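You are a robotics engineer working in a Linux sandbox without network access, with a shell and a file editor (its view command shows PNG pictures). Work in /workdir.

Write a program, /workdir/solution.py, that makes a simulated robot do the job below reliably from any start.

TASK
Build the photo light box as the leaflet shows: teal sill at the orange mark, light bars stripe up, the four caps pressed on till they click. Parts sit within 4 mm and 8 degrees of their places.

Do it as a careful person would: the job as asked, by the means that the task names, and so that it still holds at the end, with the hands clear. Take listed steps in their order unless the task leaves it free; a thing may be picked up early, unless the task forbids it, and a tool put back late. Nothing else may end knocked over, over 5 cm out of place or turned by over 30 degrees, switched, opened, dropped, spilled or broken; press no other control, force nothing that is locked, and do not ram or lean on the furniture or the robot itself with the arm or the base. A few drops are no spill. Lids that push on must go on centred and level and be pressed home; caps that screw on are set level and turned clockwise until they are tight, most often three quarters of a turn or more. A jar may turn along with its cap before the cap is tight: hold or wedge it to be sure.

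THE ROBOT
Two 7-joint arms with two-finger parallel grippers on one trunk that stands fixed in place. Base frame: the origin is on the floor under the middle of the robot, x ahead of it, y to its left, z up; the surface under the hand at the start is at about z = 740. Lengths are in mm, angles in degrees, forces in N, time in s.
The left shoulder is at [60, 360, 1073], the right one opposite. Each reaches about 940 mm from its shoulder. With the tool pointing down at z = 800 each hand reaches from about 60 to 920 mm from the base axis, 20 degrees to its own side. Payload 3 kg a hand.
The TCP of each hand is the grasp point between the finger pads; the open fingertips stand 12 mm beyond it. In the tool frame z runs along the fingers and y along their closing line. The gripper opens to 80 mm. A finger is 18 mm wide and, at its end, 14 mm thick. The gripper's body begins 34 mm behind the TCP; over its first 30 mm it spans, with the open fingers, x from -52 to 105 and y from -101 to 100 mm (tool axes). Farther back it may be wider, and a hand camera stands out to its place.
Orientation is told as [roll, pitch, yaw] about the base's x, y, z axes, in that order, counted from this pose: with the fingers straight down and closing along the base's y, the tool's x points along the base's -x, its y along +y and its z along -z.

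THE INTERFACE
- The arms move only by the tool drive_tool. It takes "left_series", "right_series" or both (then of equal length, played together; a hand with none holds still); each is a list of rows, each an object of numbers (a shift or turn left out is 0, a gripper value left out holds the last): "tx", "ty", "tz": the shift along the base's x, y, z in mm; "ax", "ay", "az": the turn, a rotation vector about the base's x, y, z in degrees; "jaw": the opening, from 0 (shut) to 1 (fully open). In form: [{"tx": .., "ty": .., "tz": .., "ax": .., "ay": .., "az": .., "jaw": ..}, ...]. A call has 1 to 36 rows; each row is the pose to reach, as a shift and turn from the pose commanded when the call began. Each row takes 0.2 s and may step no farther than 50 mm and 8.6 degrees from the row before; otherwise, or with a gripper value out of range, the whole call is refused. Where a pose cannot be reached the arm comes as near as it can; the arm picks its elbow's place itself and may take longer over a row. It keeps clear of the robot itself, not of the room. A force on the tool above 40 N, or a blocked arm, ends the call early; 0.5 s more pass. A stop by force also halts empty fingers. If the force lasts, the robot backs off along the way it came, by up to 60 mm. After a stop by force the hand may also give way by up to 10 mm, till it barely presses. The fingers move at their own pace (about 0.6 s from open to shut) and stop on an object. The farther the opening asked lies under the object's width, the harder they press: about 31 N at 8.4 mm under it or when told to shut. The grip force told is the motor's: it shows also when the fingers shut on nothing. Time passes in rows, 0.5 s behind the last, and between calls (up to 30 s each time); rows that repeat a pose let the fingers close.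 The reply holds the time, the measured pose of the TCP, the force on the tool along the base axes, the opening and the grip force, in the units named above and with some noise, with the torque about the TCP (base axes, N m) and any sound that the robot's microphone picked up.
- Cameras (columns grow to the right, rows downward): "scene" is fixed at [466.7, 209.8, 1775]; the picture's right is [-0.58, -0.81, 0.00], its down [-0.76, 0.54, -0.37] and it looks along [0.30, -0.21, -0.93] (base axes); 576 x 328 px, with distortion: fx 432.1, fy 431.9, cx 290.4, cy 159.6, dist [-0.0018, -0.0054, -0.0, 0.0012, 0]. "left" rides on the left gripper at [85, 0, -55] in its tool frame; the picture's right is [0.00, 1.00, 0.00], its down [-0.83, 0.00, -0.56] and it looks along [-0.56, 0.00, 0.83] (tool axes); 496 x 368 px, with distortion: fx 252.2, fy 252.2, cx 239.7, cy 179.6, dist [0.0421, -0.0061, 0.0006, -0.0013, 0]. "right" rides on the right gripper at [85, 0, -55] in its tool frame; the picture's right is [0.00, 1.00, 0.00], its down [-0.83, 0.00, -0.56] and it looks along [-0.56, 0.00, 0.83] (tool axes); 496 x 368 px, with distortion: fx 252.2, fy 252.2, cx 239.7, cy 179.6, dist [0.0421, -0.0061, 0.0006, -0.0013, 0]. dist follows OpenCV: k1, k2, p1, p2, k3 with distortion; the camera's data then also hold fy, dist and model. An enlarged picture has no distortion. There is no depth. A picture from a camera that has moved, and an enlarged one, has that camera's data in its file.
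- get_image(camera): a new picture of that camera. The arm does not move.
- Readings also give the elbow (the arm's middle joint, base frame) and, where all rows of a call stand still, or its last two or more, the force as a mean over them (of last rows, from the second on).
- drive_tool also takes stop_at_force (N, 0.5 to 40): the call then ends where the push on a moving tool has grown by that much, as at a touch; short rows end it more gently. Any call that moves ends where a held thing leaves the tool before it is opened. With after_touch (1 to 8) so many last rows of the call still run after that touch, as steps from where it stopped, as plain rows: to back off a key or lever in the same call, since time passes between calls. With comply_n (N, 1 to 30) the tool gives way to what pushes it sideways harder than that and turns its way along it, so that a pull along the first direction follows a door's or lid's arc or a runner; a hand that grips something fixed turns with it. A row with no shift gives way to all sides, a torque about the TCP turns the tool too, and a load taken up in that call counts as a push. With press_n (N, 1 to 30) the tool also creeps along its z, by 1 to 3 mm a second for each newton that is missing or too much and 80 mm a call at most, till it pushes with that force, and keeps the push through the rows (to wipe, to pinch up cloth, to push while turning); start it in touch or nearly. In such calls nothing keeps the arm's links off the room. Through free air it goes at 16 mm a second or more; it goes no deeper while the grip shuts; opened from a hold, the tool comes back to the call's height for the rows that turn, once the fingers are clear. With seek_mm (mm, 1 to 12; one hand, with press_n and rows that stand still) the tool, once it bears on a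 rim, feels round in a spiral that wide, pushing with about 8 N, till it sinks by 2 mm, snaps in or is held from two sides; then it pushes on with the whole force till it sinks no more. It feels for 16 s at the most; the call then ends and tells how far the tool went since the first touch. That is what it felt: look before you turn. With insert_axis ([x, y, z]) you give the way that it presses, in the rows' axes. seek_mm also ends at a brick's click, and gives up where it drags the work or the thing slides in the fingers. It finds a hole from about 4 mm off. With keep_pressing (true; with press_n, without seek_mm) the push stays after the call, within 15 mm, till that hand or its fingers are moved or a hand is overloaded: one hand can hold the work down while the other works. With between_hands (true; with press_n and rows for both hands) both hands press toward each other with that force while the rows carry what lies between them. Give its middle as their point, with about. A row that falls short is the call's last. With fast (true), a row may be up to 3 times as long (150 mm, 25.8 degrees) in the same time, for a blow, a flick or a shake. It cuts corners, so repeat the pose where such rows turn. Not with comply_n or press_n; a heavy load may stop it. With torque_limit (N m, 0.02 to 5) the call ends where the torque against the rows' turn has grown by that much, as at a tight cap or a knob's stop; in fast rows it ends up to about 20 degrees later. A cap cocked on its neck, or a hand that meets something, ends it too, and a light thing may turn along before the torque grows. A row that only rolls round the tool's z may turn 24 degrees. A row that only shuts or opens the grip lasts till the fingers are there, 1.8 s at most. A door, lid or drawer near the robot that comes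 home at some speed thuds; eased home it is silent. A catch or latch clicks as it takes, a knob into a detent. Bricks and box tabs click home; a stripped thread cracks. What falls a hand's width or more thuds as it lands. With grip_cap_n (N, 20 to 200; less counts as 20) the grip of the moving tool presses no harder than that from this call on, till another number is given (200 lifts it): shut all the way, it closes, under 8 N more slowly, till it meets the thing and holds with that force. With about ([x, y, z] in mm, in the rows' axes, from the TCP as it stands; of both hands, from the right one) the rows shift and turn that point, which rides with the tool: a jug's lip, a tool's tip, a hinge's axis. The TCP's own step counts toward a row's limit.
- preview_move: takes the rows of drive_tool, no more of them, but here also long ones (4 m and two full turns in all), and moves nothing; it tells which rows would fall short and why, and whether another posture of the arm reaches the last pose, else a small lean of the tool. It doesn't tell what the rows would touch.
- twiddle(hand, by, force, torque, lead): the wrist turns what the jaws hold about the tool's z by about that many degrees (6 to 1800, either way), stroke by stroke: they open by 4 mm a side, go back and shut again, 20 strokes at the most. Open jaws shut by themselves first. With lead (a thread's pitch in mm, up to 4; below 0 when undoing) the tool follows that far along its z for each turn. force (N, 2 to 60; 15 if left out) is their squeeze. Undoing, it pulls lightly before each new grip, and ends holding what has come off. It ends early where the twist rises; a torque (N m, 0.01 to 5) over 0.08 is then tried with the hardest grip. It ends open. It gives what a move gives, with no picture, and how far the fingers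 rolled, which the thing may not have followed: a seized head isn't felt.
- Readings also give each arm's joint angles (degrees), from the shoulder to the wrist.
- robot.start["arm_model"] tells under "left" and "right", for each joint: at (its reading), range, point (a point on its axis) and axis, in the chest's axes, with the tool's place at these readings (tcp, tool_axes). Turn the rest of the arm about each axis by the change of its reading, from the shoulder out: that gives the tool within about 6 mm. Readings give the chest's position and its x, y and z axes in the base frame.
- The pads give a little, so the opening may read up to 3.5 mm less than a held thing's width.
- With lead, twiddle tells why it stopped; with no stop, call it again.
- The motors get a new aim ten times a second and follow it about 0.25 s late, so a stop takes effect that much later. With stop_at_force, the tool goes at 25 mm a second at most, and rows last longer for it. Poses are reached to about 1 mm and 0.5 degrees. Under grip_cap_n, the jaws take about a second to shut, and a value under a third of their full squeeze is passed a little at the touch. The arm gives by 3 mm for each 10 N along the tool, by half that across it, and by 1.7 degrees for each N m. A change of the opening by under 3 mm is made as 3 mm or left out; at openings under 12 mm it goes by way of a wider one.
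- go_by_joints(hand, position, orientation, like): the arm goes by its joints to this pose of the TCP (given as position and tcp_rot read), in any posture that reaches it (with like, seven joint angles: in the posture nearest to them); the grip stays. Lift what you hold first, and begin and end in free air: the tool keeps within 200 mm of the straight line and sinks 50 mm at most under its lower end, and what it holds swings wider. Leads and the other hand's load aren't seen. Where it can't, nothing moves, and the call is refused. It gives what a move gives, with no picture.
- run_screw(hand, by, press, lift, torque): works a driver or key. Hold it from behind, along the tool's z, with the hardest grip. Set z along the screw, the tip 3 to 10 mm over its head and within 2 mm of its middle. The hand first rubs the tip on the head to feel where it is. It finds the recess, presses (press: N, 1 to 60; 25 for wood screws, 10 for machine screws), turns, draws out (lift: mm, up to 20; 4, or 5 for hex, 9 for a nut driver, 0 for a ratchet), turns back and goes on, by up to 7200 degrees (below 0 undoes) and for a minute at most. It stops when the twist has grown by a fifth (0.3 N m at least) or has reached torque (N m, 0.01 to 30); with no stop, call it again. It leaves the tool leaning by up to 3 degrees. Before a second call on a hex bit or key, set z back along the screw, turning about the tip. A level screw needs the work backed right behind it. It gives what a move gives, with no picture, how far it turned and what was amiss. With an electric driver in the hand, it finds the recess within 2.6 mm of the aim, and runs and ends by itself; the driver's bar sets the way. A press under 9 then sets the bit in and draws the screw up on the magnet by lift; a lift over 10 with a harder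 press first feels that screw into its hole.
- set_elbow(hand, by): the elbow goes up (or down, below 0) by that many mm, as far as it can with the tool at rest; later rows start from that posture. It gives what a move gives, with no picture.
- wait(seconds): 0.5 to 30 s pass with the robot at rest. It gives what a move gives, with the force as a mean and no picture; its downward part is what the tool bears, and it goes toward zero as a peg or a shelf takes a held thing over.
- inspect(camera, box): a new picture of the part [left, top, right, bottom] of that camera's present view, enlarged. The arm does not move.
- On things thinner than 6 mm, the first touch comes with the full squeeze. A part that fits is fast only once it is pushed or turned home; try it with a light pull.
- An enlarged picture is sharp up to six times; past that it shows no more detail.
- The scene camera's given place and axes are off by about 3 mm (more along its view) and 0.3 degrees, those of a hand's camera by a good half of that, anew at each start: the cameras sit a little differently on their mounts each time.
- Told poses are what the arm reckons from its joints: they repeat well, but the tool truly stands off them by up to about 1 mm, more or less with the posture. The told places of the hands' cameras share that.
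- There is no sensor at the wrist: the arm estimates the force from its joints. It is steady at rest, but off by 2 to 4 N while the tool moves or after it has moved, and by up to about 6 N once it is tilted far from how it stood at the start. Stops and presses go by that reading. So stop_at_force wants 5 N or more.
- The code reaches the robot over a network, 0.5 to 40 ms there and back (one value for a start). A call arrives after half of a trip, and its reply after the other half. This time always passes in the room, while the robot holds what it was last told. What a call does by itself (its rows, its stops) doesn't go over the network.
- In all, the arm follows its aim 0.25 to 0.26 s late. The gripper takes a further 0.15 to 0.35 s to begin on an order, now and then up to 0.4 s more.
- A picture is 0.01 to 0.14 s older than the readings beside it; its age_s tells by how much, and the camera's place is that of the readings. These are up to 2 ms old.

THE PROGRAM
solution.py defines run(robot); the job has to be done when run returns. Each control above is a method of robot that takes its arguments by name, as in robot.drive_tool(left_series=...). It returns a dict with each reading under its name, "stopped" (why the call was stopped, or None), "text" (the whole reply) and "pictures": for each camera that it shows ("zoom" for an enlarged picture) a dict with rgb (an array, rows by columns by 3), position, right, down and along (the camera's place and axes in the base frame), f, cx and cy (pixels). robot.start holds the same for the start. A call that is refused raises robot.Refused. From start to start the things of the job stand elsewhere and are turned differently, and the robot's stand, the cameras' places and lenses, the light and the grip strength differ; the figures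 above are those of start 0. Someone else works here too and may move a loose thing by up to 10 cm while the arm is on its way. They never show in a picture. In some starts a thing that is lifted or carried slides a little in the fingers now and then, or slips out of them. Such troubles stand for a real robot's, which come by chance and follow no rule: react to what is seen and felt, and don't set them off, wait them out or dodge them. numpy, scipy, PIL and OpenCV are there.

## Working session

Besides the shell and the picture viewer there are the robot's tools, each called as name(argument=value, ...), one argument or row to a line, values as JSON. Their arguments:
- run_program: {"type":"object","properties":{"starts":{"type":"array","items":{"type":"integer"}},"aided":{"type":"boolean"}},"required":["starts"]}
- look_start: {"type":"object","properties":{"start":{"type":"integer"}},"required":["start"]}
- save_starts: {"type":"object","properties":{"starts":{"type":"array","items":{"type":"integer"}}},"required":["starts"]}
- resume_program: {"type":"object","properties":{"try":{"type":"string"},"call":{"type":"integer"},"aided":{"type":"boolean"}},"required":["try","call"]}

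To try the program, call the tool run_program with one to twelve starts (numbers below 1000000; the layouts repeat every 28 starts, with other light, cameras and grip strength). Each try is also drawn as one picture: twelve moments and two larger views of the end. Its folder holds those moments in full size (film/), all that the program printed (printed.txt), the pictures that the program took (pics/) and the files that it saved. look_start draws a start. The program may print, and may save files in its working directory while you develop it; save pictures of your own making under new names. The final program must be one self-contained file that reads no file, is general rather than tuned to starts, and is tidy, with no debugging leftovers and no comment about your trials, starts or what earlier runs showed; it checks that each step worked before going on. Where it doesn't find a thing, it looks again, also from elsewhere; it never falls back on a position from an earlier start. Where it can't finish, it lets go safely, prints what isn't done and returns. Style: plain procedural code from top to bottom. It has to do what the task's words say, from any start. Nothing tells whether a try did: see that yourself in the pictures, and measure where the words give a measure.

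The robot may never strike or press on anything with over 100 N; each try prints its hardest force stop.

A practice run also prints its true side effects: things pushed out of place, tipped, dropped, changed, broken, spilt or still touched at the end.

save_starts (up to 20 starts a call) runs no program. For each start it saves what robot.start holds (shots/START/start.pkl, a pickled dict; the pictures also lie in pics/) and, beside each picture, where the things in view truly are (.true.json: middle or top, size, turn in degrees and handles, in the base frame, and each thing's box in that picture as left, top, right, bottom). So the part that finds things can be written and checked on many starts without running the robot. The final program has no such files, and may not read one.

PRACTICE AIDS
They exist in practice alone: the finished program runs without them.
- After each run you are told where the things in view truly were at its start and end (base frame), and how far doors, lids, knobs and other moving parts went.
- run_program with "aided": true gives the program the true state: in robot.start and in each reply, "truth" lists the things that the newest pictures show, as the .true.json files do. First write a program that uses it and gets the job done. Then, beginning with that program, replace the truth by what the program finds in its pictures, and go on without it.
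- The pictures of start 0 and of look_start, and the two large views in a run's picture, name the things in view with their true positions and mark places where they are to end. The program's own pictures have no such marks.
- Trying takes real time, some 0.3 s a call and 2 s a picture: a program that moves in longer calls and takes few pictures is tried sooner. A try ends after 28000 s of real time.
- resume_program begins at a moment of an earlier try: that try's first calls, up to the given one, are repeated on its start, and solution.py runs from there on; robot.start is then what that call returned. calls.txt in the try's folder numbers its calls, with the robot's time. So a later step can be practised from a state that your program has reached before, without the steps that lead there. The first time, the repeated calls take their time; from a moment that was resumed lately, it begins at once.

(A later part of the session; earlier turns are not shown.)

```bash
cd /workdir && cat src/c_fit.py src/d_arm.py
```

```text
# ---------------------------------------------------------------- fitting edges to pictures

def project(view, points):
    q = (np.asarray(points, float) - view["eye"][:3, 3]) @ view["eye"][:3, :3]
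    depth = np.maximum(q[..., 2], 1e-3)
    x, y = np.clip(q[..., 0] / depth, -3, 3), np.clip(q[..., 1] / depth, -3, 3)
    if view["dist"] is not None:
        k1, k2, p1, p2, k3 = view["dist"]
        r = np.minimum(x * x + y * y, 2)
        s = 1 + r * (k1 + r * (k2 + r * k3))
        x, y = x * s + 2 * p1 * x * y + p2 * (r + 2 * x * x), y * s + p1 * (r + 2 * y * y) + 2 * p2 * x * y
    return np.stack([x * view["f"] + view["cx"], y * view["f"] + view["cy"]], -1)


def inside(view, pixels, border):
    size = np.array(view["image"].shape[1::-1])
    return ((pixels > border) & (pixels < size - 1 - border)).all(-1)


def sample(image, pixels):
    pixels = pixels.astype(np.float32)
    return cv2.remap(image, pixels[..., 0], pixels[..., 1], cv2.INTER_LINEAR, borderMode=cv2.BORDER_REPLICATE)


def slopes(view, blur):
    """The picture's colour gradients along its rows and columns at that scale."""
    blur = round(float(np.clip(blur, 0.7, 5)) * 2 + 0.01) / 2
    if blur not in view:
        image = cv2.GaussianBlur(view["image"], (0, 0), blur)
        view[blur] = [cv2.Sobel(image, cv2.CV_32F, a, 1 - a, ksize=1) * (blur + 0.5) for a in (1, 0)]
    return view[blur]


def edge_strength(view, blur, pixels, across):
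    """The step in colour at these pixels, taken across each point's edge."""
    gx, gy = slopes(view, blur)
    return norm(sample(gx, pixels) * across[:, None, None, 0] + sample(gy, pixels) * across[:, None, None, 1])


def edge_points(view, outline, T, cover):
    """The visible points of an outline: their pixels, normals and motion with the pose."""
    eye = view["eye"][:3, 3]
    rows, own = outline(put(inv(T), eye))
    world = put(T, rows[:, :3])
    pixels = project(view, world)
    keep = inside(view, pixels, 4)
    keep[keep] = ~(hidden(eye, world[keep], moved(T, own), -0.2) | hidden(eye, world[keep], cover, 0.8))
    rows, pixels = rows[keep], pixels[keep]
    along = project(view, put(T, rows[:, :3] + 0.01 * rows[:, 3:])) - pixels
    along /= np.maximum(norm(along), 1e-9)[:, None]
    motion = np.stack([project(view, put(T @ pose(d[:3], d[3:]), rows[:, :3])) - pixels
                       for d in 0.01 * np.eye(6)], -1) * 100
    scale = view["f"] / np.median(norm(world[keep] - eye)) if keep.any() else 1.0
    return dict(view=view, rows=rows, pixels=pixels, along=along, across=along[:, ::-1] * (-1, 1), motion=motion, scale=scale)


def nearest_edges(points, reach):
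    """For each point, how far across its edge the picture's edge lies, and how clear that is."""
    reach = max(reach * points["scale"], 2.0)
    steps = np.arange(-np.ceil(reach) - 1, np.ceil(reach) + 1.1, 0.5)
    line = points["pixels"][:, None] + steps[None, :, None] * points["across"][:, None]
    stride = max(0.4 * points["scale"], 1.0) * points["along"][:, None]
    strength = sum(edge_strength(points["view"], 0.12 * points["scale"], line + k * stride, points["across"])
                   for k in (-1, 0, 1)) / 3
    before, middle, after = strength[:, :-2], strength[:, 1:-1], strength[:, 2:]
    merit = np.sqrt(middle) * ((middle >= before) & (middle > after)) / (1 + (steps[1:-1] / reach) ** 2)
    pick = np.arange(len(merit)), merit.argmax(1)
    bend = np.minimum(before[pick] - 2 * middle[pick] + after[pick], -1e-6)
    offset = steps[1:-1][pick[1]] + 0.25 * np.clip((before[pick] - after[pick]) / bend, -1, 1)
    return offset, np.clip((middle[pick] - 6) / 24, 0, 1) * (merit[pick] > 0)


def refine(views, outline, guess, spread, cover, change, reaches):
    """Improves a change of pose by robust least squares; also gives the share of edges that agree."""
    support = weight = 0.0
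    for reach in reaches:
        normal = np.diag(1 / np.maximum(spread, 1e-4) ** 2)
        pull = -normal @ change
        support = weight = count = 0.0
        for view in views:
            points = edge_points(view, outline, guess @ pose(change[:3], change[3:]), cover)
            if not len(points["pixels"]):
                continue
            offset, clear = nearest_edges(points, reach)
            slope = np.einsum("ni,nij->nj", points["across"], points["motion"])
            noise = max(0.5, 0.12 * points["scale"])
            w = clear / (1 + (offset / max(noise, 0.35 * reach * points["scale"])) ** 2) / (2.5 * noise) ** 2
            normal += slope.T @ (slope * w[:, None])
            pull += slope.T @ (offset * w)
            weight += (clear * np.exp(-0.5 * (offset / (1.8 * noise)) ** 2)).sum()
            count += len(offset)
        change = change + np.linalg.solve(normal, pull)
        support = weight / max(count, 12)
    return change, support, np.sqrt(np.diag(np.linalg.inv(normal)))


def about(outline, pivot):
    """The same outline, told in a frame that stands at the pivot."""
    back = inv(pivot)

    def turned(eye):
        rows, solids = outline(put(pivot, eye))
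        return np.c_[put(back, rows[:, :3]), rows[:, 3:] @ back[:3, :3].T], moved(back, solids)
    return turned


def fit(views, outline, guess, spread, cover=(), search=None, pivot=np.eye(4)):
    """The pose near a guess at which an outline matches the pictures best.

    spread: how far the guess may be off (mm and degrees, in the pivot's axes); search: the same for a wider,
    coarse search that comes first. Gives the pose, the share of edges that agree and the doubt left.
    """
    spread, outline, guess = np.array(spread, float), about(outline, pivot), guess @ pivot
    starts = [np.zeros(6)]
    if search is not None:
        search = np.array(search, float)
        sets = [p for p in (edge_points(v, outline, guess, cover) for v in views) if len(p["pixels"])]
        random = np.random.default_rng(0)
        tries, size = random.uniform(-1, 1, (3000, 6)) * search, search / 8
        for blur in (0.7, 0.4, 0.25):
            score = np.zeros(len(tries))
            for p in sets:
                some = slice(None, None, len(p["pixels"]) // 120 + 1)
                pixels = p["pixels"][some, None] + np.einsum("nij,kj->nki", p["motion"][some], tries)
                strength = edge_strength(p["view"], blur * p["scale"], pixels, p["across"][some])
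                score += (strength / (strength + 40)).sum(0) * some.step
            starts = []
            for candidate in tries[np.argsort(-score)[:400]]:
                if len(starts) < 5 and all((np.abs(candidate - s) > search / 6).any() for s in starts):
                    starts.append(candidate)
            tries = np.repeat(starts, 200, 0) + random.normal(size=(200 * len(starts), 6)) * size
            size = size / 2.5
        spread = np.maximum(spread, search)
    results = [refine(views, outline, guess, spread, cover, s, (1.2, 0.8, 0.6)) for s in starts]
    change = max(results, key=lambda r: r[1])[0]
    change, support, doubt = refine(views, outline, guess, spread, cover, change, (0.5, 0.4, 0.4))
    return guess @ pose(change[:3], change[3:]) @ inv(pivot), support, doubt


# ---------------------------------------------------------------- the arms

HANDS = ("left", "right")
SIDE = dict(left=1, right=-1)
DOWN = pose(turn=(0, 180, 0))           # the tool pointing down, its camera on the -x side
PAD = 3.2                               # the middle of the pads lies so far beyond the TCP
STRETCH_LIMIT = 712.0                   # from shoulder to wrist
TWIST_LIMIT = 158.0                     # the last joint, from the middle of its range
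PALM = [block(23, 103, (-34, -60)), block(32, 103, (-60, -104)), block((-53, -30), 16, (-44, -84)),
        (pose((94, 0, -67), (0, -34, 0)), np.array([13.0, 14, 13]), False),
        (pose((56, 0, -84), (0, -22, 0)), np.array([32.0, 7, 6]), False),
        block(45, 45, (-104, -255)), block(28, 92, (-104, -160))]

S = SimpleNamespace()                   # what is known of the robot and the things in this run


class Trouble(Exception):
    """A step did not work out."""


def act(name, **arguments):
    try:
        reply = getattr(S.robot, name)(**arguments)
    except S.robot.Refused as refusal:
        raise Trouble(f"{name} was refused: {refusal}") from None
    if "left_position" in reply:
        S.now = reply
    S.heard += [text for text in reply["text"].splitlines() if text.startswith("heard")]
    return reply


def tool(hand):
    T = pose(S.now[hand + "_position"])
    T[:3, :3] = Rotation.from_euler("xyz", S.now[hand + "_tcp_rot"], degrees=True).as_matrix()
    return T @ DOWN


def opening(hand):
    return S.now[hand + "_grip_width"]


def holding(hand):
    return opening(hand) > max(KINDS[S.held.kind].width - 4, 1)


def finger_solids(width):
    return [solid for s in SIGNS for solid in (
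        block(9.5, (s * (width / 2 - 1), s * (width / 2 + 14.5)), (-6, 12)),
        block(11, (s * (width / 2 + 5), s * (width / 2 + 21)), (-6, -16)),
        block(11, (s * (width / 2 + 8), s * (width / 2 + 27)), (-16, -34)))]


def posture(hand, tools):
    """For tool poses, with the elbow up: the arm's stretch, the last joint's twist, the wrist and the forearm."""
    z = tools[:, :3, 2]
    hub = tools[:, :3, 3] - 207 * z - S.shoulder[hand]
    forearm = unit(hub)
    for _ in range(3):
        outward = unit(forearm - dot(forearm, z) * z)
        wrist = hub - 88 * outward
        span, way = norm(wrist), unit(wrist)
        dip = np.arccos(np.clip((393 ** 2 + span ** 2 - 327 ** 2) / (786 * span), -1, 1))[:, None] + 0.21
        forearm = np.cos(dip) * way + np.sin(dip) * unit(way[:, 2:] * way - UP)
    x = tools[:, :3, 0]
    twist = np.degrees(np.arctan2(dot(np.cross(outward, x), z), -dot(outward, x)))[:, 0]
    return span, wrap(twist + 45 * SIDE[hand]), wrist + S.shoulder[hand], way


def arm_boxes(hand, tools, solids):
    """The boxes of the solids that ride on the tool, and of the wrist and forearm, at these tool poses."""
    _, _, wrist, way = posture(hand, tools)
    link = np.tile(np.eye(4), (len(tools), 1, 1))
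    along = unit(way - 0.2 * UP)
    across = unit(np.cross(UP, along))
    link[:, :3] = np.stack([along, across, np.cross(along, across), wrist - 90 * along], -1)
    poses = np.concatenate([tools[:, None] @ np.array([s[0] for s in solids]), link[:, None]], 1)
    return poses, np.array([s[1] for s in solids] + [(155, 75, 58)])


def part_solids(leave_out=()):
    return [solid for part in S.parts if not (part.lost or any(part is other for other in (S.held, *leave_out)))
            for solid in moved(part.at, KINDS[part.kind].solids)]


def carried():
    return moved(S.held.in_hand, KINDS[S.held.kind].solids) if S.held else []


def clearance(hand, tools, width, load=(), leave_out=()):
    """How far the arm and its load stay from everything else at each of these tool poses."""
    other = HANDS[hand == "left"]
    poses, halves = arm_boxes(other, tool(other)[None], PALM)
    room = S.furniture + part_solids(leave_out)
    if other == S.busy:
        poses, halves = arm_boxes(other, parking(other)[None], PALM)
    room = room + [(at, half + 15, False) for at, half in zip(poses[0], halves)]
    return gaps(*arm_boxes(hand, np.array(tools), PALM + finger_solids(width) + list(load)), room)


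def in_reach(hand, tools, spare=0.0):
    span, twist, _, _ = posture(hand, np.array(tools))
    return (span < STRETCH_LIMIT - spare) & (np.abs(twist) < TWIST_LIMIT - spare)


def drawn_in(hand, T):
    """The pose, shifted toward the shoulder as far as it takes to be well in reach."""
    inward = pose(4 * unit((S.shoulder[hand] - T[:3, 3]) * (1, 1, 0)))
    while posture(hand, T[None])[0][0] > STRETCH_LIMIT - 8:
        T = inward @ T
    return T


def coordinates(hand, T):
    """Place, tilt and yaw of a tool pose; the yaw is counted the way that the wrist can turn."""
    axis = np.cross(-UP, T[:3, 2])
    tilt = unit(axis) * np.degrees(np.arctan2(norm(axis), -T[2, 2]))
    _, twist, _, way = posture(hand, T[None])
    about = np.degrees(np.arctan2(way[0, 1], way[0, 0])) + twist[0] - 45 * SIDE[hand]
    return np.r_[T[:3, 3], tilt[:2], about + wrap(yaw_of(pose(turn=-tilt) @ T @ DOWN) - about)]


def between(hand, start, end, step, eased=True):
    """Tool poses from start to end, at most step mm apart."""
    a, b = coordinates(hand, start), coordinates(hand, end)
    rows = max(norm(b[:3] - a[:3]) / step, (norm(b[3:5] - a[3:5]) + abs(b[5] - a[5])) / min(8, step), 0.5)
    count = int(np.ceil(rows * 1.3 if eased else rows))
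    t = np.arange(1, count + 1) / count
    t = t - 0.045 * np.sin(2 * np.pi * t) if eased else t
    return [pose(c[:3], (c[3], c[4], 0)) @ flat((0, 0, 0), c[5]) @ DOWN for c in a + t[:, None] * (b - a)]


def drive(hand, poses, **options):
    """Takes the tool through the poses; tells why it stopped early, if it did."""
    start = tool(hand)
    for first in range(0, len(poses), 36):
        rows = [dict(zip(("tx", "ty", "tz", "ax", "ay", "az"),
                         map(float, np.r_[T[:3, 3] - start[:3, 3], turn_of(T @ inv(start))])))
                for T in poses[first:first + 36]]
        reply = act("drive_tool", **{hand + "_series": rows}, **options)
        if S.held and not holding(hand):
            raise Trouble(f"the {S.held.kind} slipped out of the fingers")
        if reply["stopped"]:
            return reply["stopped"]
        start = poses[first:first + 36][-1]
    return None


def shift(hand, by, step, **options):
    start = tool(hand)
    return drive(hand, between(hand, start, pose(by) @ start, step, eased=False), **options)


def rest():
    act("wait", seconds=0.5)


def set_opening(hand, width):
    act("drive_tool", **{hand + "_series": [dict(jaw=float(np.clip(width / 80, 0, 1)))] * 2})


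def follow(hand, stops, step):
    """Moves through free air by way of these poses."""
    poses = [tool(hand)]
    for stop in stops:
        poses += between(hand, poses[-1], stop, step) + [stop]
    stopped = drive(hand, poses[1:])
    if stopped:
        raise Trouble(f"the {hand} arm was stopped: {stopped}")
    if norm(tool(hand)[:3, 3] - stops[-1][:3, 3]) > 12 or norm(turn_of(inv(stops[-1]) @ tool(hand))) > 4:
        raise Trouble(f"the {hand} arm fell short")


def route(hand, goal):
    """The poses by way of which the hand gets to the goal with room to spare."""
    start, width, load = tool(hand), opening(hand), carried()
    ends = clearance(hand, [start, goal], width, load)
    options = [[goal]]
    for height in np.arange(max(start[2, 3], goal[2, 3]), 1200, 30):
        over = [drawn_in(hand, raised(T, height - T[2, 3])) for T in (start, goal)]
        options.append([over[0], over[1], goal])
    best, least = None, -np.inf
    for stops in options:
        poses = [start]
        for stop in stops:
            poses += between(hand, poses[-1], stop, 12, eased=False)
        poses = np.array(poses)
        wanted = np.full(len(poses), 22.0)
        for end, gap in zip((start, goal), ends):
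            aside = norm(poses[:, :2, 3] - end[:2, 3]) + 2 * norm(poses[:, :3, 0] - end[:3, 0]) * 50
            wanted = np.minimum(wanted, gap - 1.5 + 0.25 * aside)
        spare = (clearance(hand, poses, width, load) - wanted).min()
        spare = min(spare, STRETCH_LIMIT + 4 - posture(hand, poses[1:])[0].max())
        if spare > least:
            best, least = stops, spare
        if spare >= 0:
            break
    if least < -12:
        raise Trouble(f"the {hand} hand has no free way")
    return best


def parking(hand):
    return flat(S.shoulder[hand], 15 * SIDE[hand]) @ pose((590, 0, 0)) @ DOWN


def twisted(hand):
    return abs(S.now[hand + "_joint angles"][2]) > 25


def park():
    """Takes the hand that worked last out of the way, and sets its arm upright again."""
    hand = S.busy
    if hand:
        follow(hand, route(hand, parking(hand)), 42)
        if twisted(hand):
            act("go_by_joints", hand=hand, position=[float(v) for v in parking(hand)[:3, 3]],
                orientation=[0, 0, 15 * SIDE[hand]], like=[-15, 12, 0, 105, 0, 62, 0])
        S.busy = None


def travel(hand, goal):
    if S.busy != hand:
        park()
    S.busy = hand
    follow(hand, route(hand, goal), 30 if S.held else 42)


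def align(hand, goal, points, tolerance):
    """Creeps up on a tool pose till these points of the tool are level with their places to the tolerance."""
    for attempt in range(10):
        now = tool(hand)
        error = put(goal, points) - put(now, points)
        turn = turn_of(goal @ inv(now))
        if norm(error[:, :2]).max() < tolerance * (1 + attempt / 8) and abs(error[:, 2].mean()) < 1 and norm(turn) < 0.7:
            return
        middle = put(now, points).mean(0)
        turn = turn * (1 if norm(turn) > 0.45 else UP * (len(points) > 1))
        step = pose(middle + error.mean(0), turn) @ pose(-middle) @ now
        if drive(hand, between(hand, now, step, 10, eased=False) + [step]):
            raise Trouble(f"the {hand} arm was stopped while lining up")
```

```bash
cd /workdir && cat src/e_look.py src/e_lost.py
```

```text
# ---------------------------------------------------------------- looking

MOUNT = pose((85, 0, -55), (0, -33.82, 0)) @ flat((0, 0, 0), 90)       # a hand's camera in the tool frame
FINGER_EDGES = np.vstack([rows for s in SIGNS for rows in (
    line((9, s * 9.45, -4.5), (9, s * 9.45, 7.5), 12), line((9, s * 3, 9.5), (9, s * 9.5, 9.5), 6),
    line((-9, s * 3, -5.6), (-9, s * 9, -5.6), 6), line((9, s * 3, -5.6), (9, s * 9, -5.6), 6))])
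ON_TABLE = np.array([1.0, 1, 0, 0, 0, 1])


def as_view(picture, hand=None):
    eye = pose(picture["position"])
    eye[:3, :3] = Rotation.from_matrix(np.c_[picture["right"], picture["down"], picture["along"]]).as_matrix()
    view = dict(image=picture["rgb"].astype(np.float32), eye=eye, f=picture["f"], cx=picture["cx"],
                cy=picture["cy"], dist=picture.get("dist"))
    if hand:
        view["tool"] = eye @ inv(MOUNT)
        view["tool"][:3, 3] = S.now[hand + "_position"]
        view["eye"], view["opening"] = view["tool"] @ S.mount[hand], opening(hand)
    return view


def foreseen(hand, T):
    """The view that the hand's camera has at that tool pose."""
    return dict(S.lens[hand], eye=T @ S.mount[hand])


def picture(hand, points=None, margin=0.0):
    """A new picture, enlarged as far as these points and a margin about them allow."""
    view = foreseen(hand, tool(hand))
    size = np.array(view["image"].shape[1::-1])
    low, high = np.zeros(2), size * 1.0
    if points is not None:
        pixels = project(view, points)
        border = margin * view["f"] / norm(points - view["eye"][:3, 3])[:, None]
        low, high = np.clip((pixels - border).min(0), 0, size), np.clip((pixels + border).max(0), 0, size)
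    half = size / 2 * np.clip(((high - low) / size).max(), 1 / 6, 1)
    if half[0] > 0.45 * size[0]:
        return as_view(act("get_image", camera=hand)["pictures"][hand], hand)
    middle = np.clip((low + high) / 2, half, size - half)
    box = [int(v) for v in np.r_[middle - half, middle + half].round()]
    return as_view(act("inspect", camera=hand, box=box)["pictures"]["zoom"], hand)


def cover(hand, T, leave_out=(), with_load=True):
    """All that may hide something from the hand's camera at that tool pose."""
    load = carried() if with_load else []
    return S.holders + part_solids(leave_out) + moved(T, finger_solids(opening(hand)) + load)


def corners(solids, grow=0.0):
    signs = np.array([(i, j, k) for i in SIGNS for j in SIGNS for k in SIGNS])
    return np.vstack([put(at, signs * (half + grow)) for at, half, _ in solids])


def viewpoint(hand, near, points, leave_out=(), slab=None):
    """A tool pose near the given one and turned alike, from which most of the points are to be seen.

    slab: the pose of a thin plate that must not be seen edge on.
    """
    shifts = np.array([(x, y, z) for x in (0, -30, 30, -60, 60, -100, 100) for y in (0, -30, 30, -60, 60, -100, 100)
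                       for z in (0, 25, 50, 90)], float)
    shifts = shifts[np.argsort(norm(shifts), kind="stable")]
    poses = np.array([pose(s + S.attempt % 3 * np.array([-8, 8, 12])) @ near for s in shifts])
    usable = in_reach(hand, poses, 2) & (clearance(hand, poses, opening(hand), carried()) > 10)
    if slab is not None:
        usable &= np.abs((inv(slab) @ poses @ S.mount[hand])[:, 1, 3]) > 25
    best, most = None, -np.inf
    for T, length in zip(poses[usable], norm(shifts[usable])):
        if 1 - length / 400 < most:
            break
        view = foreseen(hand, T)
        seen = inside(view, project(view, points), 18)
        seen[seen] = ~hidden(view["eye"][:3, 3], points[seen], cover(hand, T, leave_out), 1.5)
        if seen.mean() - length / 400 > most:
            best, most = T, seen.mean() - length / 400
    if best is None:
        raise Trouble(f"the {hand} hand has no place to look from")
    return best


def nearest_hand(point):
    return min(S.hands, key=lambda hand: norm(point - S.shoulder[hand]))


def heading(hand, point):
    return np.degrees(np.arctan2(*(point - S.shoulder[hand])[1::-1]))


def overlook(point, turn, back=110, height=340):
    """Takes a hand, turned by that much, to where it sees the table about a point from well above."""
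    hand = S.busy if S.held else nearest_hand(point)
    facing = flat(point * (1, 1, 0), heading(hand, point) - turn * SIDE[hand])
    travel(hand, drawn_in(hand, facing @ pose((-back, 0, TABLE + height)) @ DOWN))
    if opening(hand) < 75 and not S.held:
        set_opening(hand, 80)
    rest()
    return hand


# ---------------------------------------------------------------- finding the things

def colour_mask(view, name):
    image = cv2.GaussianBlur(view["image"], (0, 0), 0.7)
    bright = image[image.min(2) >= np.percentile(image.min(2), 97)].mean(0)
    hue, strength, light = cv2.split(cv2.cvtColor(image * (bright.mean() / bright).astype(np.float32) / 255,
                                                  cv2.COLOR_RGB2HSV))
    light = light / (bright.mean() / 255)
    yellow, dark = (hue > 43) & (hue < 70) & (strength > 0.42) & (light > 0.45), (light < 0.33) & (hue > 150)
    return dict(base=(hue > 12) & (hue < 36) & (strength > 0.64) & (light > 0.45),
                rail=(hue > 188) & (hue < 232) & (strength > 0.36) & (light > 0.6 - 0.45 * (strength - 0.36)),
                stripe=yellow, bar=yellow | dark, backdrop=dark, diffuser=(strength < 0.14) & (light > 0.58),
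                sill=(hue > 160) & (hue < 192) & (strength > 0.45),
                cap=((hue < 9) | (hue > 340)) & (strength > 0.45) & (light > 0.2),
                plinth=(hue > 212) & (hue < 250) & (strength > 0.4) & (light < 0.65),
                roof=(strength < 0.14) & (light > 0.66))[name].astype(np.uint8)


def on_plane(view, pixels, z):
    lens = np.array([[view["f"], 0, view["cx"]], [0, view["f"], view["cy"]], [0, 0, 1]])
    dist = None if view["dist"] is None else np.array(view["dist"], float)
    rays = cv2.undistortPoints(np.array(pixels, float).reshape(-1, 1, 2), lens, dist)[:, 0]
    rays = np.c_[rays, np.ones(len(rays))] @ view["eye"][:3, :3].T
    return view["eye"][:3, 3] + rays * ((z - view["eye"][2, 3]) / np.minimum(rays[:, 2:], -1e-3))


# The patch of colour that gives a part away: its height on the part and the ranges of its length and width.
PATCHES = dict(base=(DECK, (85, 120), (3, 45)), rail=(8, (150, 195), (14, 42)), bar=(10, (66, 95), (2, 14)),
               sill=(20, (115, 170), (1, 50)), cap=(9, (12, 36), (9, 27)), plinth=(22, (36, 68), (32, 60)),
               roof=(8, (150, 190), (108, 145)))
TILTS = dict(plinth=15, roof=3)         # how such a part leans where it lies over a tray's edge


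def patches(view, name):
    """Rough poses for the parts of a kind, from the patches of their colour."""
    height, lengths, widths = PATCHES[name]
    found = []
    for contour in cv2.findContours(colour_mask(view, "stripe" if name == "bar" else name), cv2.RETR_LIST, cv2.CHAIN_APPROX_NONE)[0]:
        if len(contour) >= 10:
            points = on_plane(view, contour, KINDS[name].rest + height)[:, :2]
            middle, (length, width), yaw = cv2.minAreaRect(points.astype(np.float32))
            if width > length:
                length, width, yaw = width, length, yaw + 90
            if lengths[0] < length < lengths[1] and widths[0] < width < widths[1]:
                at = flat((*middle, KINDS[name].rest), yaw)
                if name == "base":
                    found += [at @ flat((0, s * (87 + width / 2), 0), s * 90) for s in SIGNS]
                else:
                    found.append(at)
    return found


def sightings(hand, view, name):
    """The poses at which the picture shows parts of a kind, the clearest first."""
    found = []
    for guess in patches(view, name):
        if hidden(view["eye"][:3, 3], guess[None, :3, 3], S.leaflet, 0)[0]:
            continue
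        close = picture(hand, corners(moved(guess, KINDS[name].solids)), 15)
        fingers = moved(view["tool"], finger_solids(opening(hand)))
        top = pose(PATCHES[name][0] * UP)
        search = np.array([8, 8, 0, 0, 0, 4 * (KINDS[name].turns < 24)])
        at, support, _ = fit([close], KINDS[name].outline, guess, search + (0, 0, 2, 0, 0, 0), fingers, search)
        for yaw in range(0, 360, 45) if name in TILTS and support < 0.82 else ():
            tilted = guess @ top @ pose(-2 * UP, put(flat((0, 0, 0), yaw), (TILTS[name], 0, 0))) @ inv(top)
            search = np.array([5, 5, 2, TILTS[name] / 3, TILTS[name] / 3, search[5]])
            other, better, _ = fit([close], KINDS[name].outline, tilted, search, fingers, search, top)
            if better > support:
                at, support = other, better
        if support > 0.5 and all(norm(at[:2, 3] - other[:2, 3]) > 12 for _, other in found):
            found.append((support, at))
    return [at for _, at in sorted(found, key=lambda f: -f[0])]


def tray_outline(name):
    (x0, x1), (y0, y1) = TRAYS[name]["x"], TRAYS[name]["y"]
    return fixed([rectangle((x1 - x0) / 2 - 6, (y1 - y0) / 2 - 6, 0, (40, 40), 6, ((x0 + x1) / 2, (y0 + y1) / 2))])


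def find_tray(hand, view, name):
    """A tray's pose, from the two parts in its first rests and from its rim."""
    beams = sorted(sightings(hand, view, name)[:2], key=lambda at: norm(at[:2, 3]))
    guesses = []
    for at in beams:
        at = flat((*at[:2, 3], FELT), yaw_of(at) + 90)
        at = at if at[:2, 0] @ at[:2, 3] > 0 else at @ flat((0, 0, 0), 180)
        guesses += [at @ pose((-x, -y, 0)) for _, x, y in TRAYS[name]["holds"][:2]]
    agreed = [a for a in guesses[:2] for b in guesses[2:] if norm(a[:3, 3] - b[:3, 3]) < 12]
    fits = [fit([view], tray_outline(name), guess, 2 * ON_TABLE, moved(view["tool"], finger_solids(80)), 3 * ON_TABLE)
            for guess in agreed or guesses]
    tray, support, _ = max(fits, key=lambda f: f[1], default=(None, 0, None))
    return tray if agreed or support > 0.55 else None


def add_part(name, at, lost=False):
    """Enters a part; its spread tells how far it may lie from where it is thought to be."""
    tilt, height = dict(plinth=(6, 3), roof=(3, 3)).get(name, (0.2, 0.4))
    spread = (6, 4, 0.4, 4.5, 0.2, 1.5) if name in SLABS else (6, 6, height, tilt, tilt, 1.5 * (KINDS[name].turns < 24))
    part = SimpleNamespace(kind=name, at=at, spread=np.array(spread), lost=lost, in_hand=None, place=None)
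    S.parts.append(part)
    return part


def add_tray(name, tray):
    """Enters a tray, its holders and the parts to be expected in them."""
    S.trays[name] = tray
    S.furniture += moved(tray, [block(TRAYS[name]["x"], TRAYS[name]["y"], (-8, 0.5))])
    for held, x, y in TRAYS[name]["holds"]:
        at = tray @ flat((x, y, 0), 90)
        S.holders += moved(at, holder_solids(held))
        S.furniture += moved(at, holder_solids(held))
        add_part(held, raised(at, KINDS[held].rest - FELT + S.base.at[2, 3] - TABLE))


def missing(part):
    part.lost = True
    return Trouble(f"the {part.kind} is not where it was")


def placed(*names):
    return [part for part in S.parts if part.kind in names and part.place is not None]


def loose(name):
    return [part for part in S.parts if part.kind == name and part.place is None]


def tray_middle(name):
    return put(S.trays[name], (np.mean(TRAYS[name]["x"]), np.mean(TRAYS[name]["y"]), 0))


def survey():
    """Finds the base and the two trays, and from them where the leaflet stands."""
    for bearing in (20, -20, 50, -50, 0, 35, -35, 70, -70):
        hand = overlook(put(flat((0, 0, TABLE), bearing), (760, 0, 0)), 25 * S.attempt)
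        view = picture(hand)
        for name in TRAYS:
            tray = None if name in S.trays else find_tray(hand, view, name)
            if tray is not None:
                S.trays[name] = tray
        for at in sightings(hand, view, "base")[:1] if S.base is None else ():
            S.base = add_part("base", at)
        if S.base and len(S.trays) == 2:
            break
    else:
        raise Trouble("the base and the two trays were not all found")
    forward = unit(sum(tray[:3, 0] for tray in S.trays.values()))
    S.bench = flat((0, 0, TABLE), np.degrees(np.arctan2(forward[1], forward[0])))
    rims = put(inv(S.bench), corners([solid for name, tray in S.trays.items() for solid in moved(
        tray, [block(TRAYS[name]["x"], TRAYS[name]["y"], 0)])]))
    S.front, S.back = rims[:, 0].min(), rims[:, 0].max()
    leaflet = S.bench @ pose((S.back + 10, 0, 0), (0, 28, 0))
    S.furniture += moved(leaflet, [block((0, 100), 900, (0, 340))])
    S.leaflet = moved(leaflet, [block((50, 100), 900, (0, 340))])
    S.hands = [hand for hand in HANDS if norm((S.base.at[:3, 3] - S.shoulder[hand])[:2]) < 900
               or any(hand == nearest_hand(tray_middle(name)) for name in TRAYS)]


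def take_stock(name):
    """Looks at a tray once more, for its exact place and for the parts that lie loose on it."""
    wanted = TRAYS[name]["loose"]
    for turn in (0, 90, 45):
        hand = overlook(tray_middle(name), turn)
        view = picture(hand)
        if not loose(name):
            tray = find_tray(hand, view, name)
            add_tray(name, S.trays[name] if tray is None else tray)
        for lying, count in wanted.items():
            for at in sightings(hand, view, lying) if len(loose(lying)) < count else ():
                if len(loose(lying)) < count and all(norm(part.at[:2, 3] - at[:2, 3]) > 14 for part in loose(lying)):
                    add_part(lying, at if lying in TILTS else flat((*at[:2, 3], S.base.at[2, 3] + 8), yaw_of(at)))
        if all(len(loose(lying)) == count for lying, count in wanted.items()):
            return
    for lying, count in wanted.items():
        while len(loose(lying)) < count:
            add_part(lying, pose(tray_middle(name)), lost=True)


def calibrate(hand):
    """Finds how the hand's camera sits, from its own fingers and from the base seen from three sides."""
    looks = []
    for turn in (160, 80, 0):
        facing = flat(S.base.at[:3, 3], heading(hand, S.base.at[:3, 3]) - turn * SIDE[hand])
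        travel(hand, drawn_in(hand, facing @ pose((-35, 0, 255)) @ DOWN))
        set_opening(hand, 80)
        view = picture(hand, corners(moved(S.base.at, [block(95, 95, (DECK, DECK))])), 6)
        at, support, _ = fit([view], KINDS["base"].outline, S.base.at, (8, 8, 6, 0.5, 0.5, 3),
                             cover(hand, view["tool"], [S.base]), (10, 10, 5, 0, 0, 2))
        if support < 0.5 or any(norm(at[:2, 3] - T[:2, 3]) > 16 for _, _, T, _ in looks):
            raise missing(S.base)
        looks.append((view, KINDS["base"].outline, at, cover(hand, view["tool"], [S.base])))
    rows = FINGER_EDGES + np.sign(FINGER_EDGES) * (0, opening(hand) / 2, 0, 0, 0, 0)
    views = [picture(hand, put(tool(hand), rows[s * rows[:, 1] > 0, :3]), 8) for s in SIGNS]
    at, support, _ = fit(views, fixed([rows]), views[0]["tool"], (4, 4, 4, 0.4, 0.4, 0.4), (), (5, 5, 5, 0, 0, 0))
    looks += [(view, fixed([rows]), at, ()) for view in views if support > 0.4]
    matches = []
    for index, (view, outline, at, hiding) in enumerate(looks):
        points = edge_points(view, outline, at, hiding)
        offset, clear = nearest_edges(points, 0.4)
        matches.append((view, points["rows"], points["pixels"] + offset[:, None] * points["across"], points["across"],
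                        np.sqrt(clear) / max(points["scale"] / 4, 1), index < 3))

    def misfit(x):
        base = flat((*looks[2][2][:2, 3], TABLE), yaw_of(looks[2][2])) @ pose(x[6:9], x[9:12])
        errors = [x / np.r_[3, 3, 3, 0.3, 0.3, 0.3, 9, 9, 1.5, 0.2, 0.2, 3, np.full(9, 0.2)]]
        for index, (view, rows, pixels, across, weight, on_base) in enumerate(matches):
            at = pose(x[12 + 3 * index:15 + 3 * index]) @ base if on_base else view["tool"]
            seen = project(dict(view, eye=view["tool"] @ MOUNT @ pose(x[:3], x[3:6])), put(at, rows[:, :3]))
            error = dot(seen - pixels, across)[:, 0] * weight
            errors.append(error / np.sqrt(1 + np.abs(error)))
        return np.concatenate(errors), base

    x = least_squares(lambda x: misfit(x)[0], np.zeros(21)).x
    S.mount[hand] = MOUNT @ pose(x[:3], x[3:6])
    base = misfit(x)[1]
    S.base.at = flat(base[:3, 3], yaw_of(base))


# ---------------------------------------------------------------- finding a part again, however it lies

LOOK_ALIKE = [("diffuser", "roof", "base"), ("backdrop", "bar", "plinth"), ("post",) + SLABS + BEAMS]
OVER = pose(turn=(180, 0, 0))


def region_of(view, solid):
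    region = np.zeros(view["image"].shape[:2], np.uint8)
    cv2.fillConvexPoly(region, cv2.convexHull(project(view, corners([solid], 2)).round().astype(np.int32)), 1)
    return region > 0


def evidence(view, part):
    """For each pixel, how much it speaks for the part. A post is known by its streaks, any other by its colour."""
    scale = view["f"] / (view["eye"][2, 3] - TABLE)
    if part.kind == "post":
        gx, gy = (slope.mean(2) for slope in slopes(view, 0.7))
        signs = np.dstack([gx * gx - gy * gy, 2 * gx * gy]) / (gx * gx + gy * gy + 25 ** 2)[..., None]
    else:
        signs = 2 * colour_mask(view, part.kind).astype(np.float32) - 1
        spot = put(inv(S.bench), on_plane(view, np.indices(signs.shape[::-1]).T, TABLE))[:, 0].reshape(signs.shape)
        signs[(spot < S.front - 70) | (spot > S.back + 60)] = 0
    alike = next((names for names in LOOK_ALIKE if part.kind in names[:3]), ()) + (part.kind, "post")
    for other in S.parts:
        for solid in moved(other.at, KINDS[other.kind].solids) if not other.lost else ():
            region = region_of(view, solid)
            if other.kind in alike:
                signs[region] = 0
            elif part.kind != "post":
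                signs[region] = np.maximum(signs[region], -0.15)
    for solid in moved(view["tool"], finger_solids(view["opening"])):
        signs[region_of(view, solid)] = 0
    signs[[0, -1]] = signs[:, [0, -1]] = 0
    return cv2.GaussianBlur(signs, (0, 0), (2.0 if part.kind == "post" else 1.0) * scale)


def skin(solid, count):
    """Points spread evenly over a solid about its middle, and their normals."""
    _, half, is_round = solid
    spots = 2 * ((np.arange(count)[:, None] * (0.8192, 0.6710, 0.5497) + 0.37) % 1) - 1
    axis = np.searchsorted(np.cumsum(1 / half) / (1 / half).sum(), (np.arange(count) + 0.5) / count)
    normals = np.eye(3)[axis] * np.sign(spots)
    spots = np.where(normals != 0, normals, spots)
    if is_round:
        spots[:, :2] = unit(spots[:, :2]) * np.abs(spots[:, :2]).max(1, keepdims=True)
        normals[axis < 2] = spots[axis < 2] * (1, 1, 0)
    return spots * half, normals


def agreement(view, signs, name, poses):
    """From -1 to 1, how well the evidence agrees with the part's main solid at each of these poses."""
    middles, turns = poses[:, :3, 3], poses[:, :3, :3]
    ray = unit(view["eye"][:3, 3] - middles)
    if name == "post":
        axis = middles[:, None] + np.linspace(-58, 58, 10)[:, None] * turns[:, None, :, 2]
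        side = np.cross(ray, turns[:, :, 2])
        x, y = unit(np.diff(project(view, axis[:, [0, -1]]), axis=1)).transpose(2, 0, 1)
        streaks = [dot(sample(signs, project(view, axis + offset * unit(side)[:, None])),
                       np.dstack([y * y - x * x, -2 * x * y])).mean((1, 2)) for offset in (-8, -3, 3, 8)]
        return (np.min(streaks, 0) + np.mean(streaks, 0) / 3) * np.minimum(4 * norm(side), 1)
    points, normals = skin(KINDS[name].solids[0], 150)
    facing = np.maximum(ray[:, None] @ turns @ normals.T, 0)[:, 0]
    seen = sample(signs, project(view, middles[:, None] + points @ turns.transpose(0, 2, 1)))
    return (facing * seen).sum(1) / np.sqrt(facing.sum(1) * 75)


def rough_poses(part, views, near, radius, count):
    """Some poses, within a radius of a point, at which the part explains the pictures well."""
    random = np.random.default_rng(0)
    at, half, is_round = KINDS[part.kind].solids[0]
    signs = [evidence(view, part) for view in views]
    room, found, many = S.furniture[:-1] + part_solids([part]), [], 12000
    tries = np.tile(np.eye(4), (many, 1, 1))
    tilts = np.radians(random.choice([0, 0, 0, 0, 20, 45, 70, 80, 90, 90, 90], many))
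    tries[:, :3, :3] = Rotation.from_euler("ZXZ", np.c_[random.uniform(0, 7, many), tilts,
                                                        random.integers(0, 4, many) * np.pi / 2]).as_matrix()
    heights = TABLE + np.abs(tries[:, 2, :3]) @ half + random.exponential(22, many)
    heights = heights if radius > 40 else near[2] + random.uniform(-radius, radius, many) / 2
    for k, view in enumerate(views):
        odds = norm(signs[k]) ** 2 if part.kind == "post" else np.maximum(signs[k], 0)
        pixels = np.c_[np.nonzero(odds + 1)[::-1]]
        odds = (odds.ravel().astype(float) + 1e-6) * (norm(on_plane(view, pixels, heights.mean()) - near) < 2 * radius + 200)
        picks = pixels[random.choice(len(odds), len(heights[k::len(views)]), p=odds / odds.sum())]
        tries[k::len(views), :3, 3] = on_plane(view, picks, heights[k::len(views), None])

    def shape(poses):
        return poses[:, :3, :3] * half @ poses[:, :3, :3].transpose(0, 2, 1)

    def merit(poses):
        score = np.mean([agreement(view, s, part.kind, poses) for view, s in zip(views, signs)], 0)
        score -= 0.05 * (norm((poses[:, :3, 3] - near)[:, :2]) / radius) ** 4
        for other in found:
            unlike = norm(poses[:, :3, 3] - other[:3, 3]) + norm(norm(shape(poses) - shape(other[None])))
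            score -= unlike < half.max() / 2
        best = np.argsort(-score)[:400]
        gap = gaps(poses[best, None], half[None] * (0.8 if is_round else 1), room)
        return best[np.argsort(0.01 * np.maximum(np.abs(gap) - 4, 0) - score[best])]

    for _ in range(count):
        poses = tries
        for size in 0.78 ** np.arange(14):
            best = merit(poses)[:int(15 + 120 * size)]
            noise = random.normal(size=(1200, 6)) * random.uniform(0.2, 1.3, (1200, 1)) * size
            noise[:len(best)] = 0
            poses = poses[np.resize(best, 1200)]
            poses[:, :3, 3] += noise[:, :3] * (3 + half.max() / 10)
            poses[:, :3, :3] = poses[:, :3, :3] @ Rotation.from_rotvec(noise[:, 3:] * 0.25).as_matrix()
        found.append(poses[0])
    return [T @ inv(at) for T in found]


def best_fit(part, views, guesses):
    """The best fit of the part's edges near any of the guesses, either way up."""
    kind = KINDS[part.kind]
    middle, half, _ = kind.solids[0]
    hiding = S.holders + part_solids([part])
    for view in views:
        hiding = hiding + moved(view["tool"], finger_solids(view["opening"]))
    search = np.r_[4, 4, 4, np.minimum(np.degrees(4 / np.sqrt(half @ half - half ** 2)), 12)]
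    search[5] *= kind.turns < 24
    guesses = guesses + [T @ middle @ OVER @ inv(middle) for T in guesses]
    if part.kind in SLABS + ("rail", "roof"):
        guesses = [T for T in guesses if T[2, 2] >= 0]
    if part.kind == "post":
        guesses = [T @ pose((0, 0, z), (0, 0, yaw)) for T in guesses for z in (-12, -4, 4, 12) for yaw in (0, 45)
                   if T[2, 2] > -0.7]
    return max((fit(views, kind.outline, T, search, hiding, search, middle)[:2] for T in guesses), key=lambda f: f[1])


def looks_at(point, subjects, margin, turns):
    """For each set of points, pictures of it from the sides that these turns of the hand give."""
    views = []
    for turn in turns:
        hand = overlook(point, turn + 10 * (S.attempt % 2))
        views.append([picture(hand, points, margin) for points in subjects])
    return list(zip(*views))


def find_again(part):
    """Looks for a lost part, first about its last place, then on the trays and between them."""
    kind = KINDS[part.kind]
    spots = sorted([tray_middle(name) for name in TRAYS] + [S.base.at[:3, 3]], key=lambda s: norm(s - part.at[:3, 3]))
    for near, radius in [(np.r_[part.at[:2, 3], TABLE], 130)] + [(spot, 220) for spot in spots]:
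        views, = looks_at(near, [near + ring(radius, 0, 12)[:, :3]], 20, (0, 70, 140))
        guesses = [best_fit(part, views, [T])[0] for T in rough_poses(part, views, near, radius, 3)]
        closer = looks_at(near, [corners(moved(T, kind.solids)) for T in guesses], 15, (140, 70, 0))
        at, support = max((best_fit(part, views, [T]) for views, T in zip(closer, guesses)), key=lambda f: f[1])
        if support > 0.55:
            part.at, part.lost, part.spread = at, False, np.array([3, 3, 2, 2, 2, 2.0 * (kind.turns < 24)])
            return
    raise Trouble(f"the {part.kind} was not found")


def find_base_again():
    """Looks for the base after it has been moved; what stands on it has gone along."""
    for turn in (0, 45, 90, 135):
        hand = overlook(S.base.at[:3, 3], turn)
        for at in sightings(hand, picture(hand), "base")[:1]:
            at = flat((*at[:2, 3], S.base.at[2, 3]), yaw_of(at))
            for part in placed(*KINDS):
                part.at = at @ inv(S.base.at) @ part.at
            S.base.at, S.base.lost = at, False
            return
    raise Trouble("the base was not found")
```

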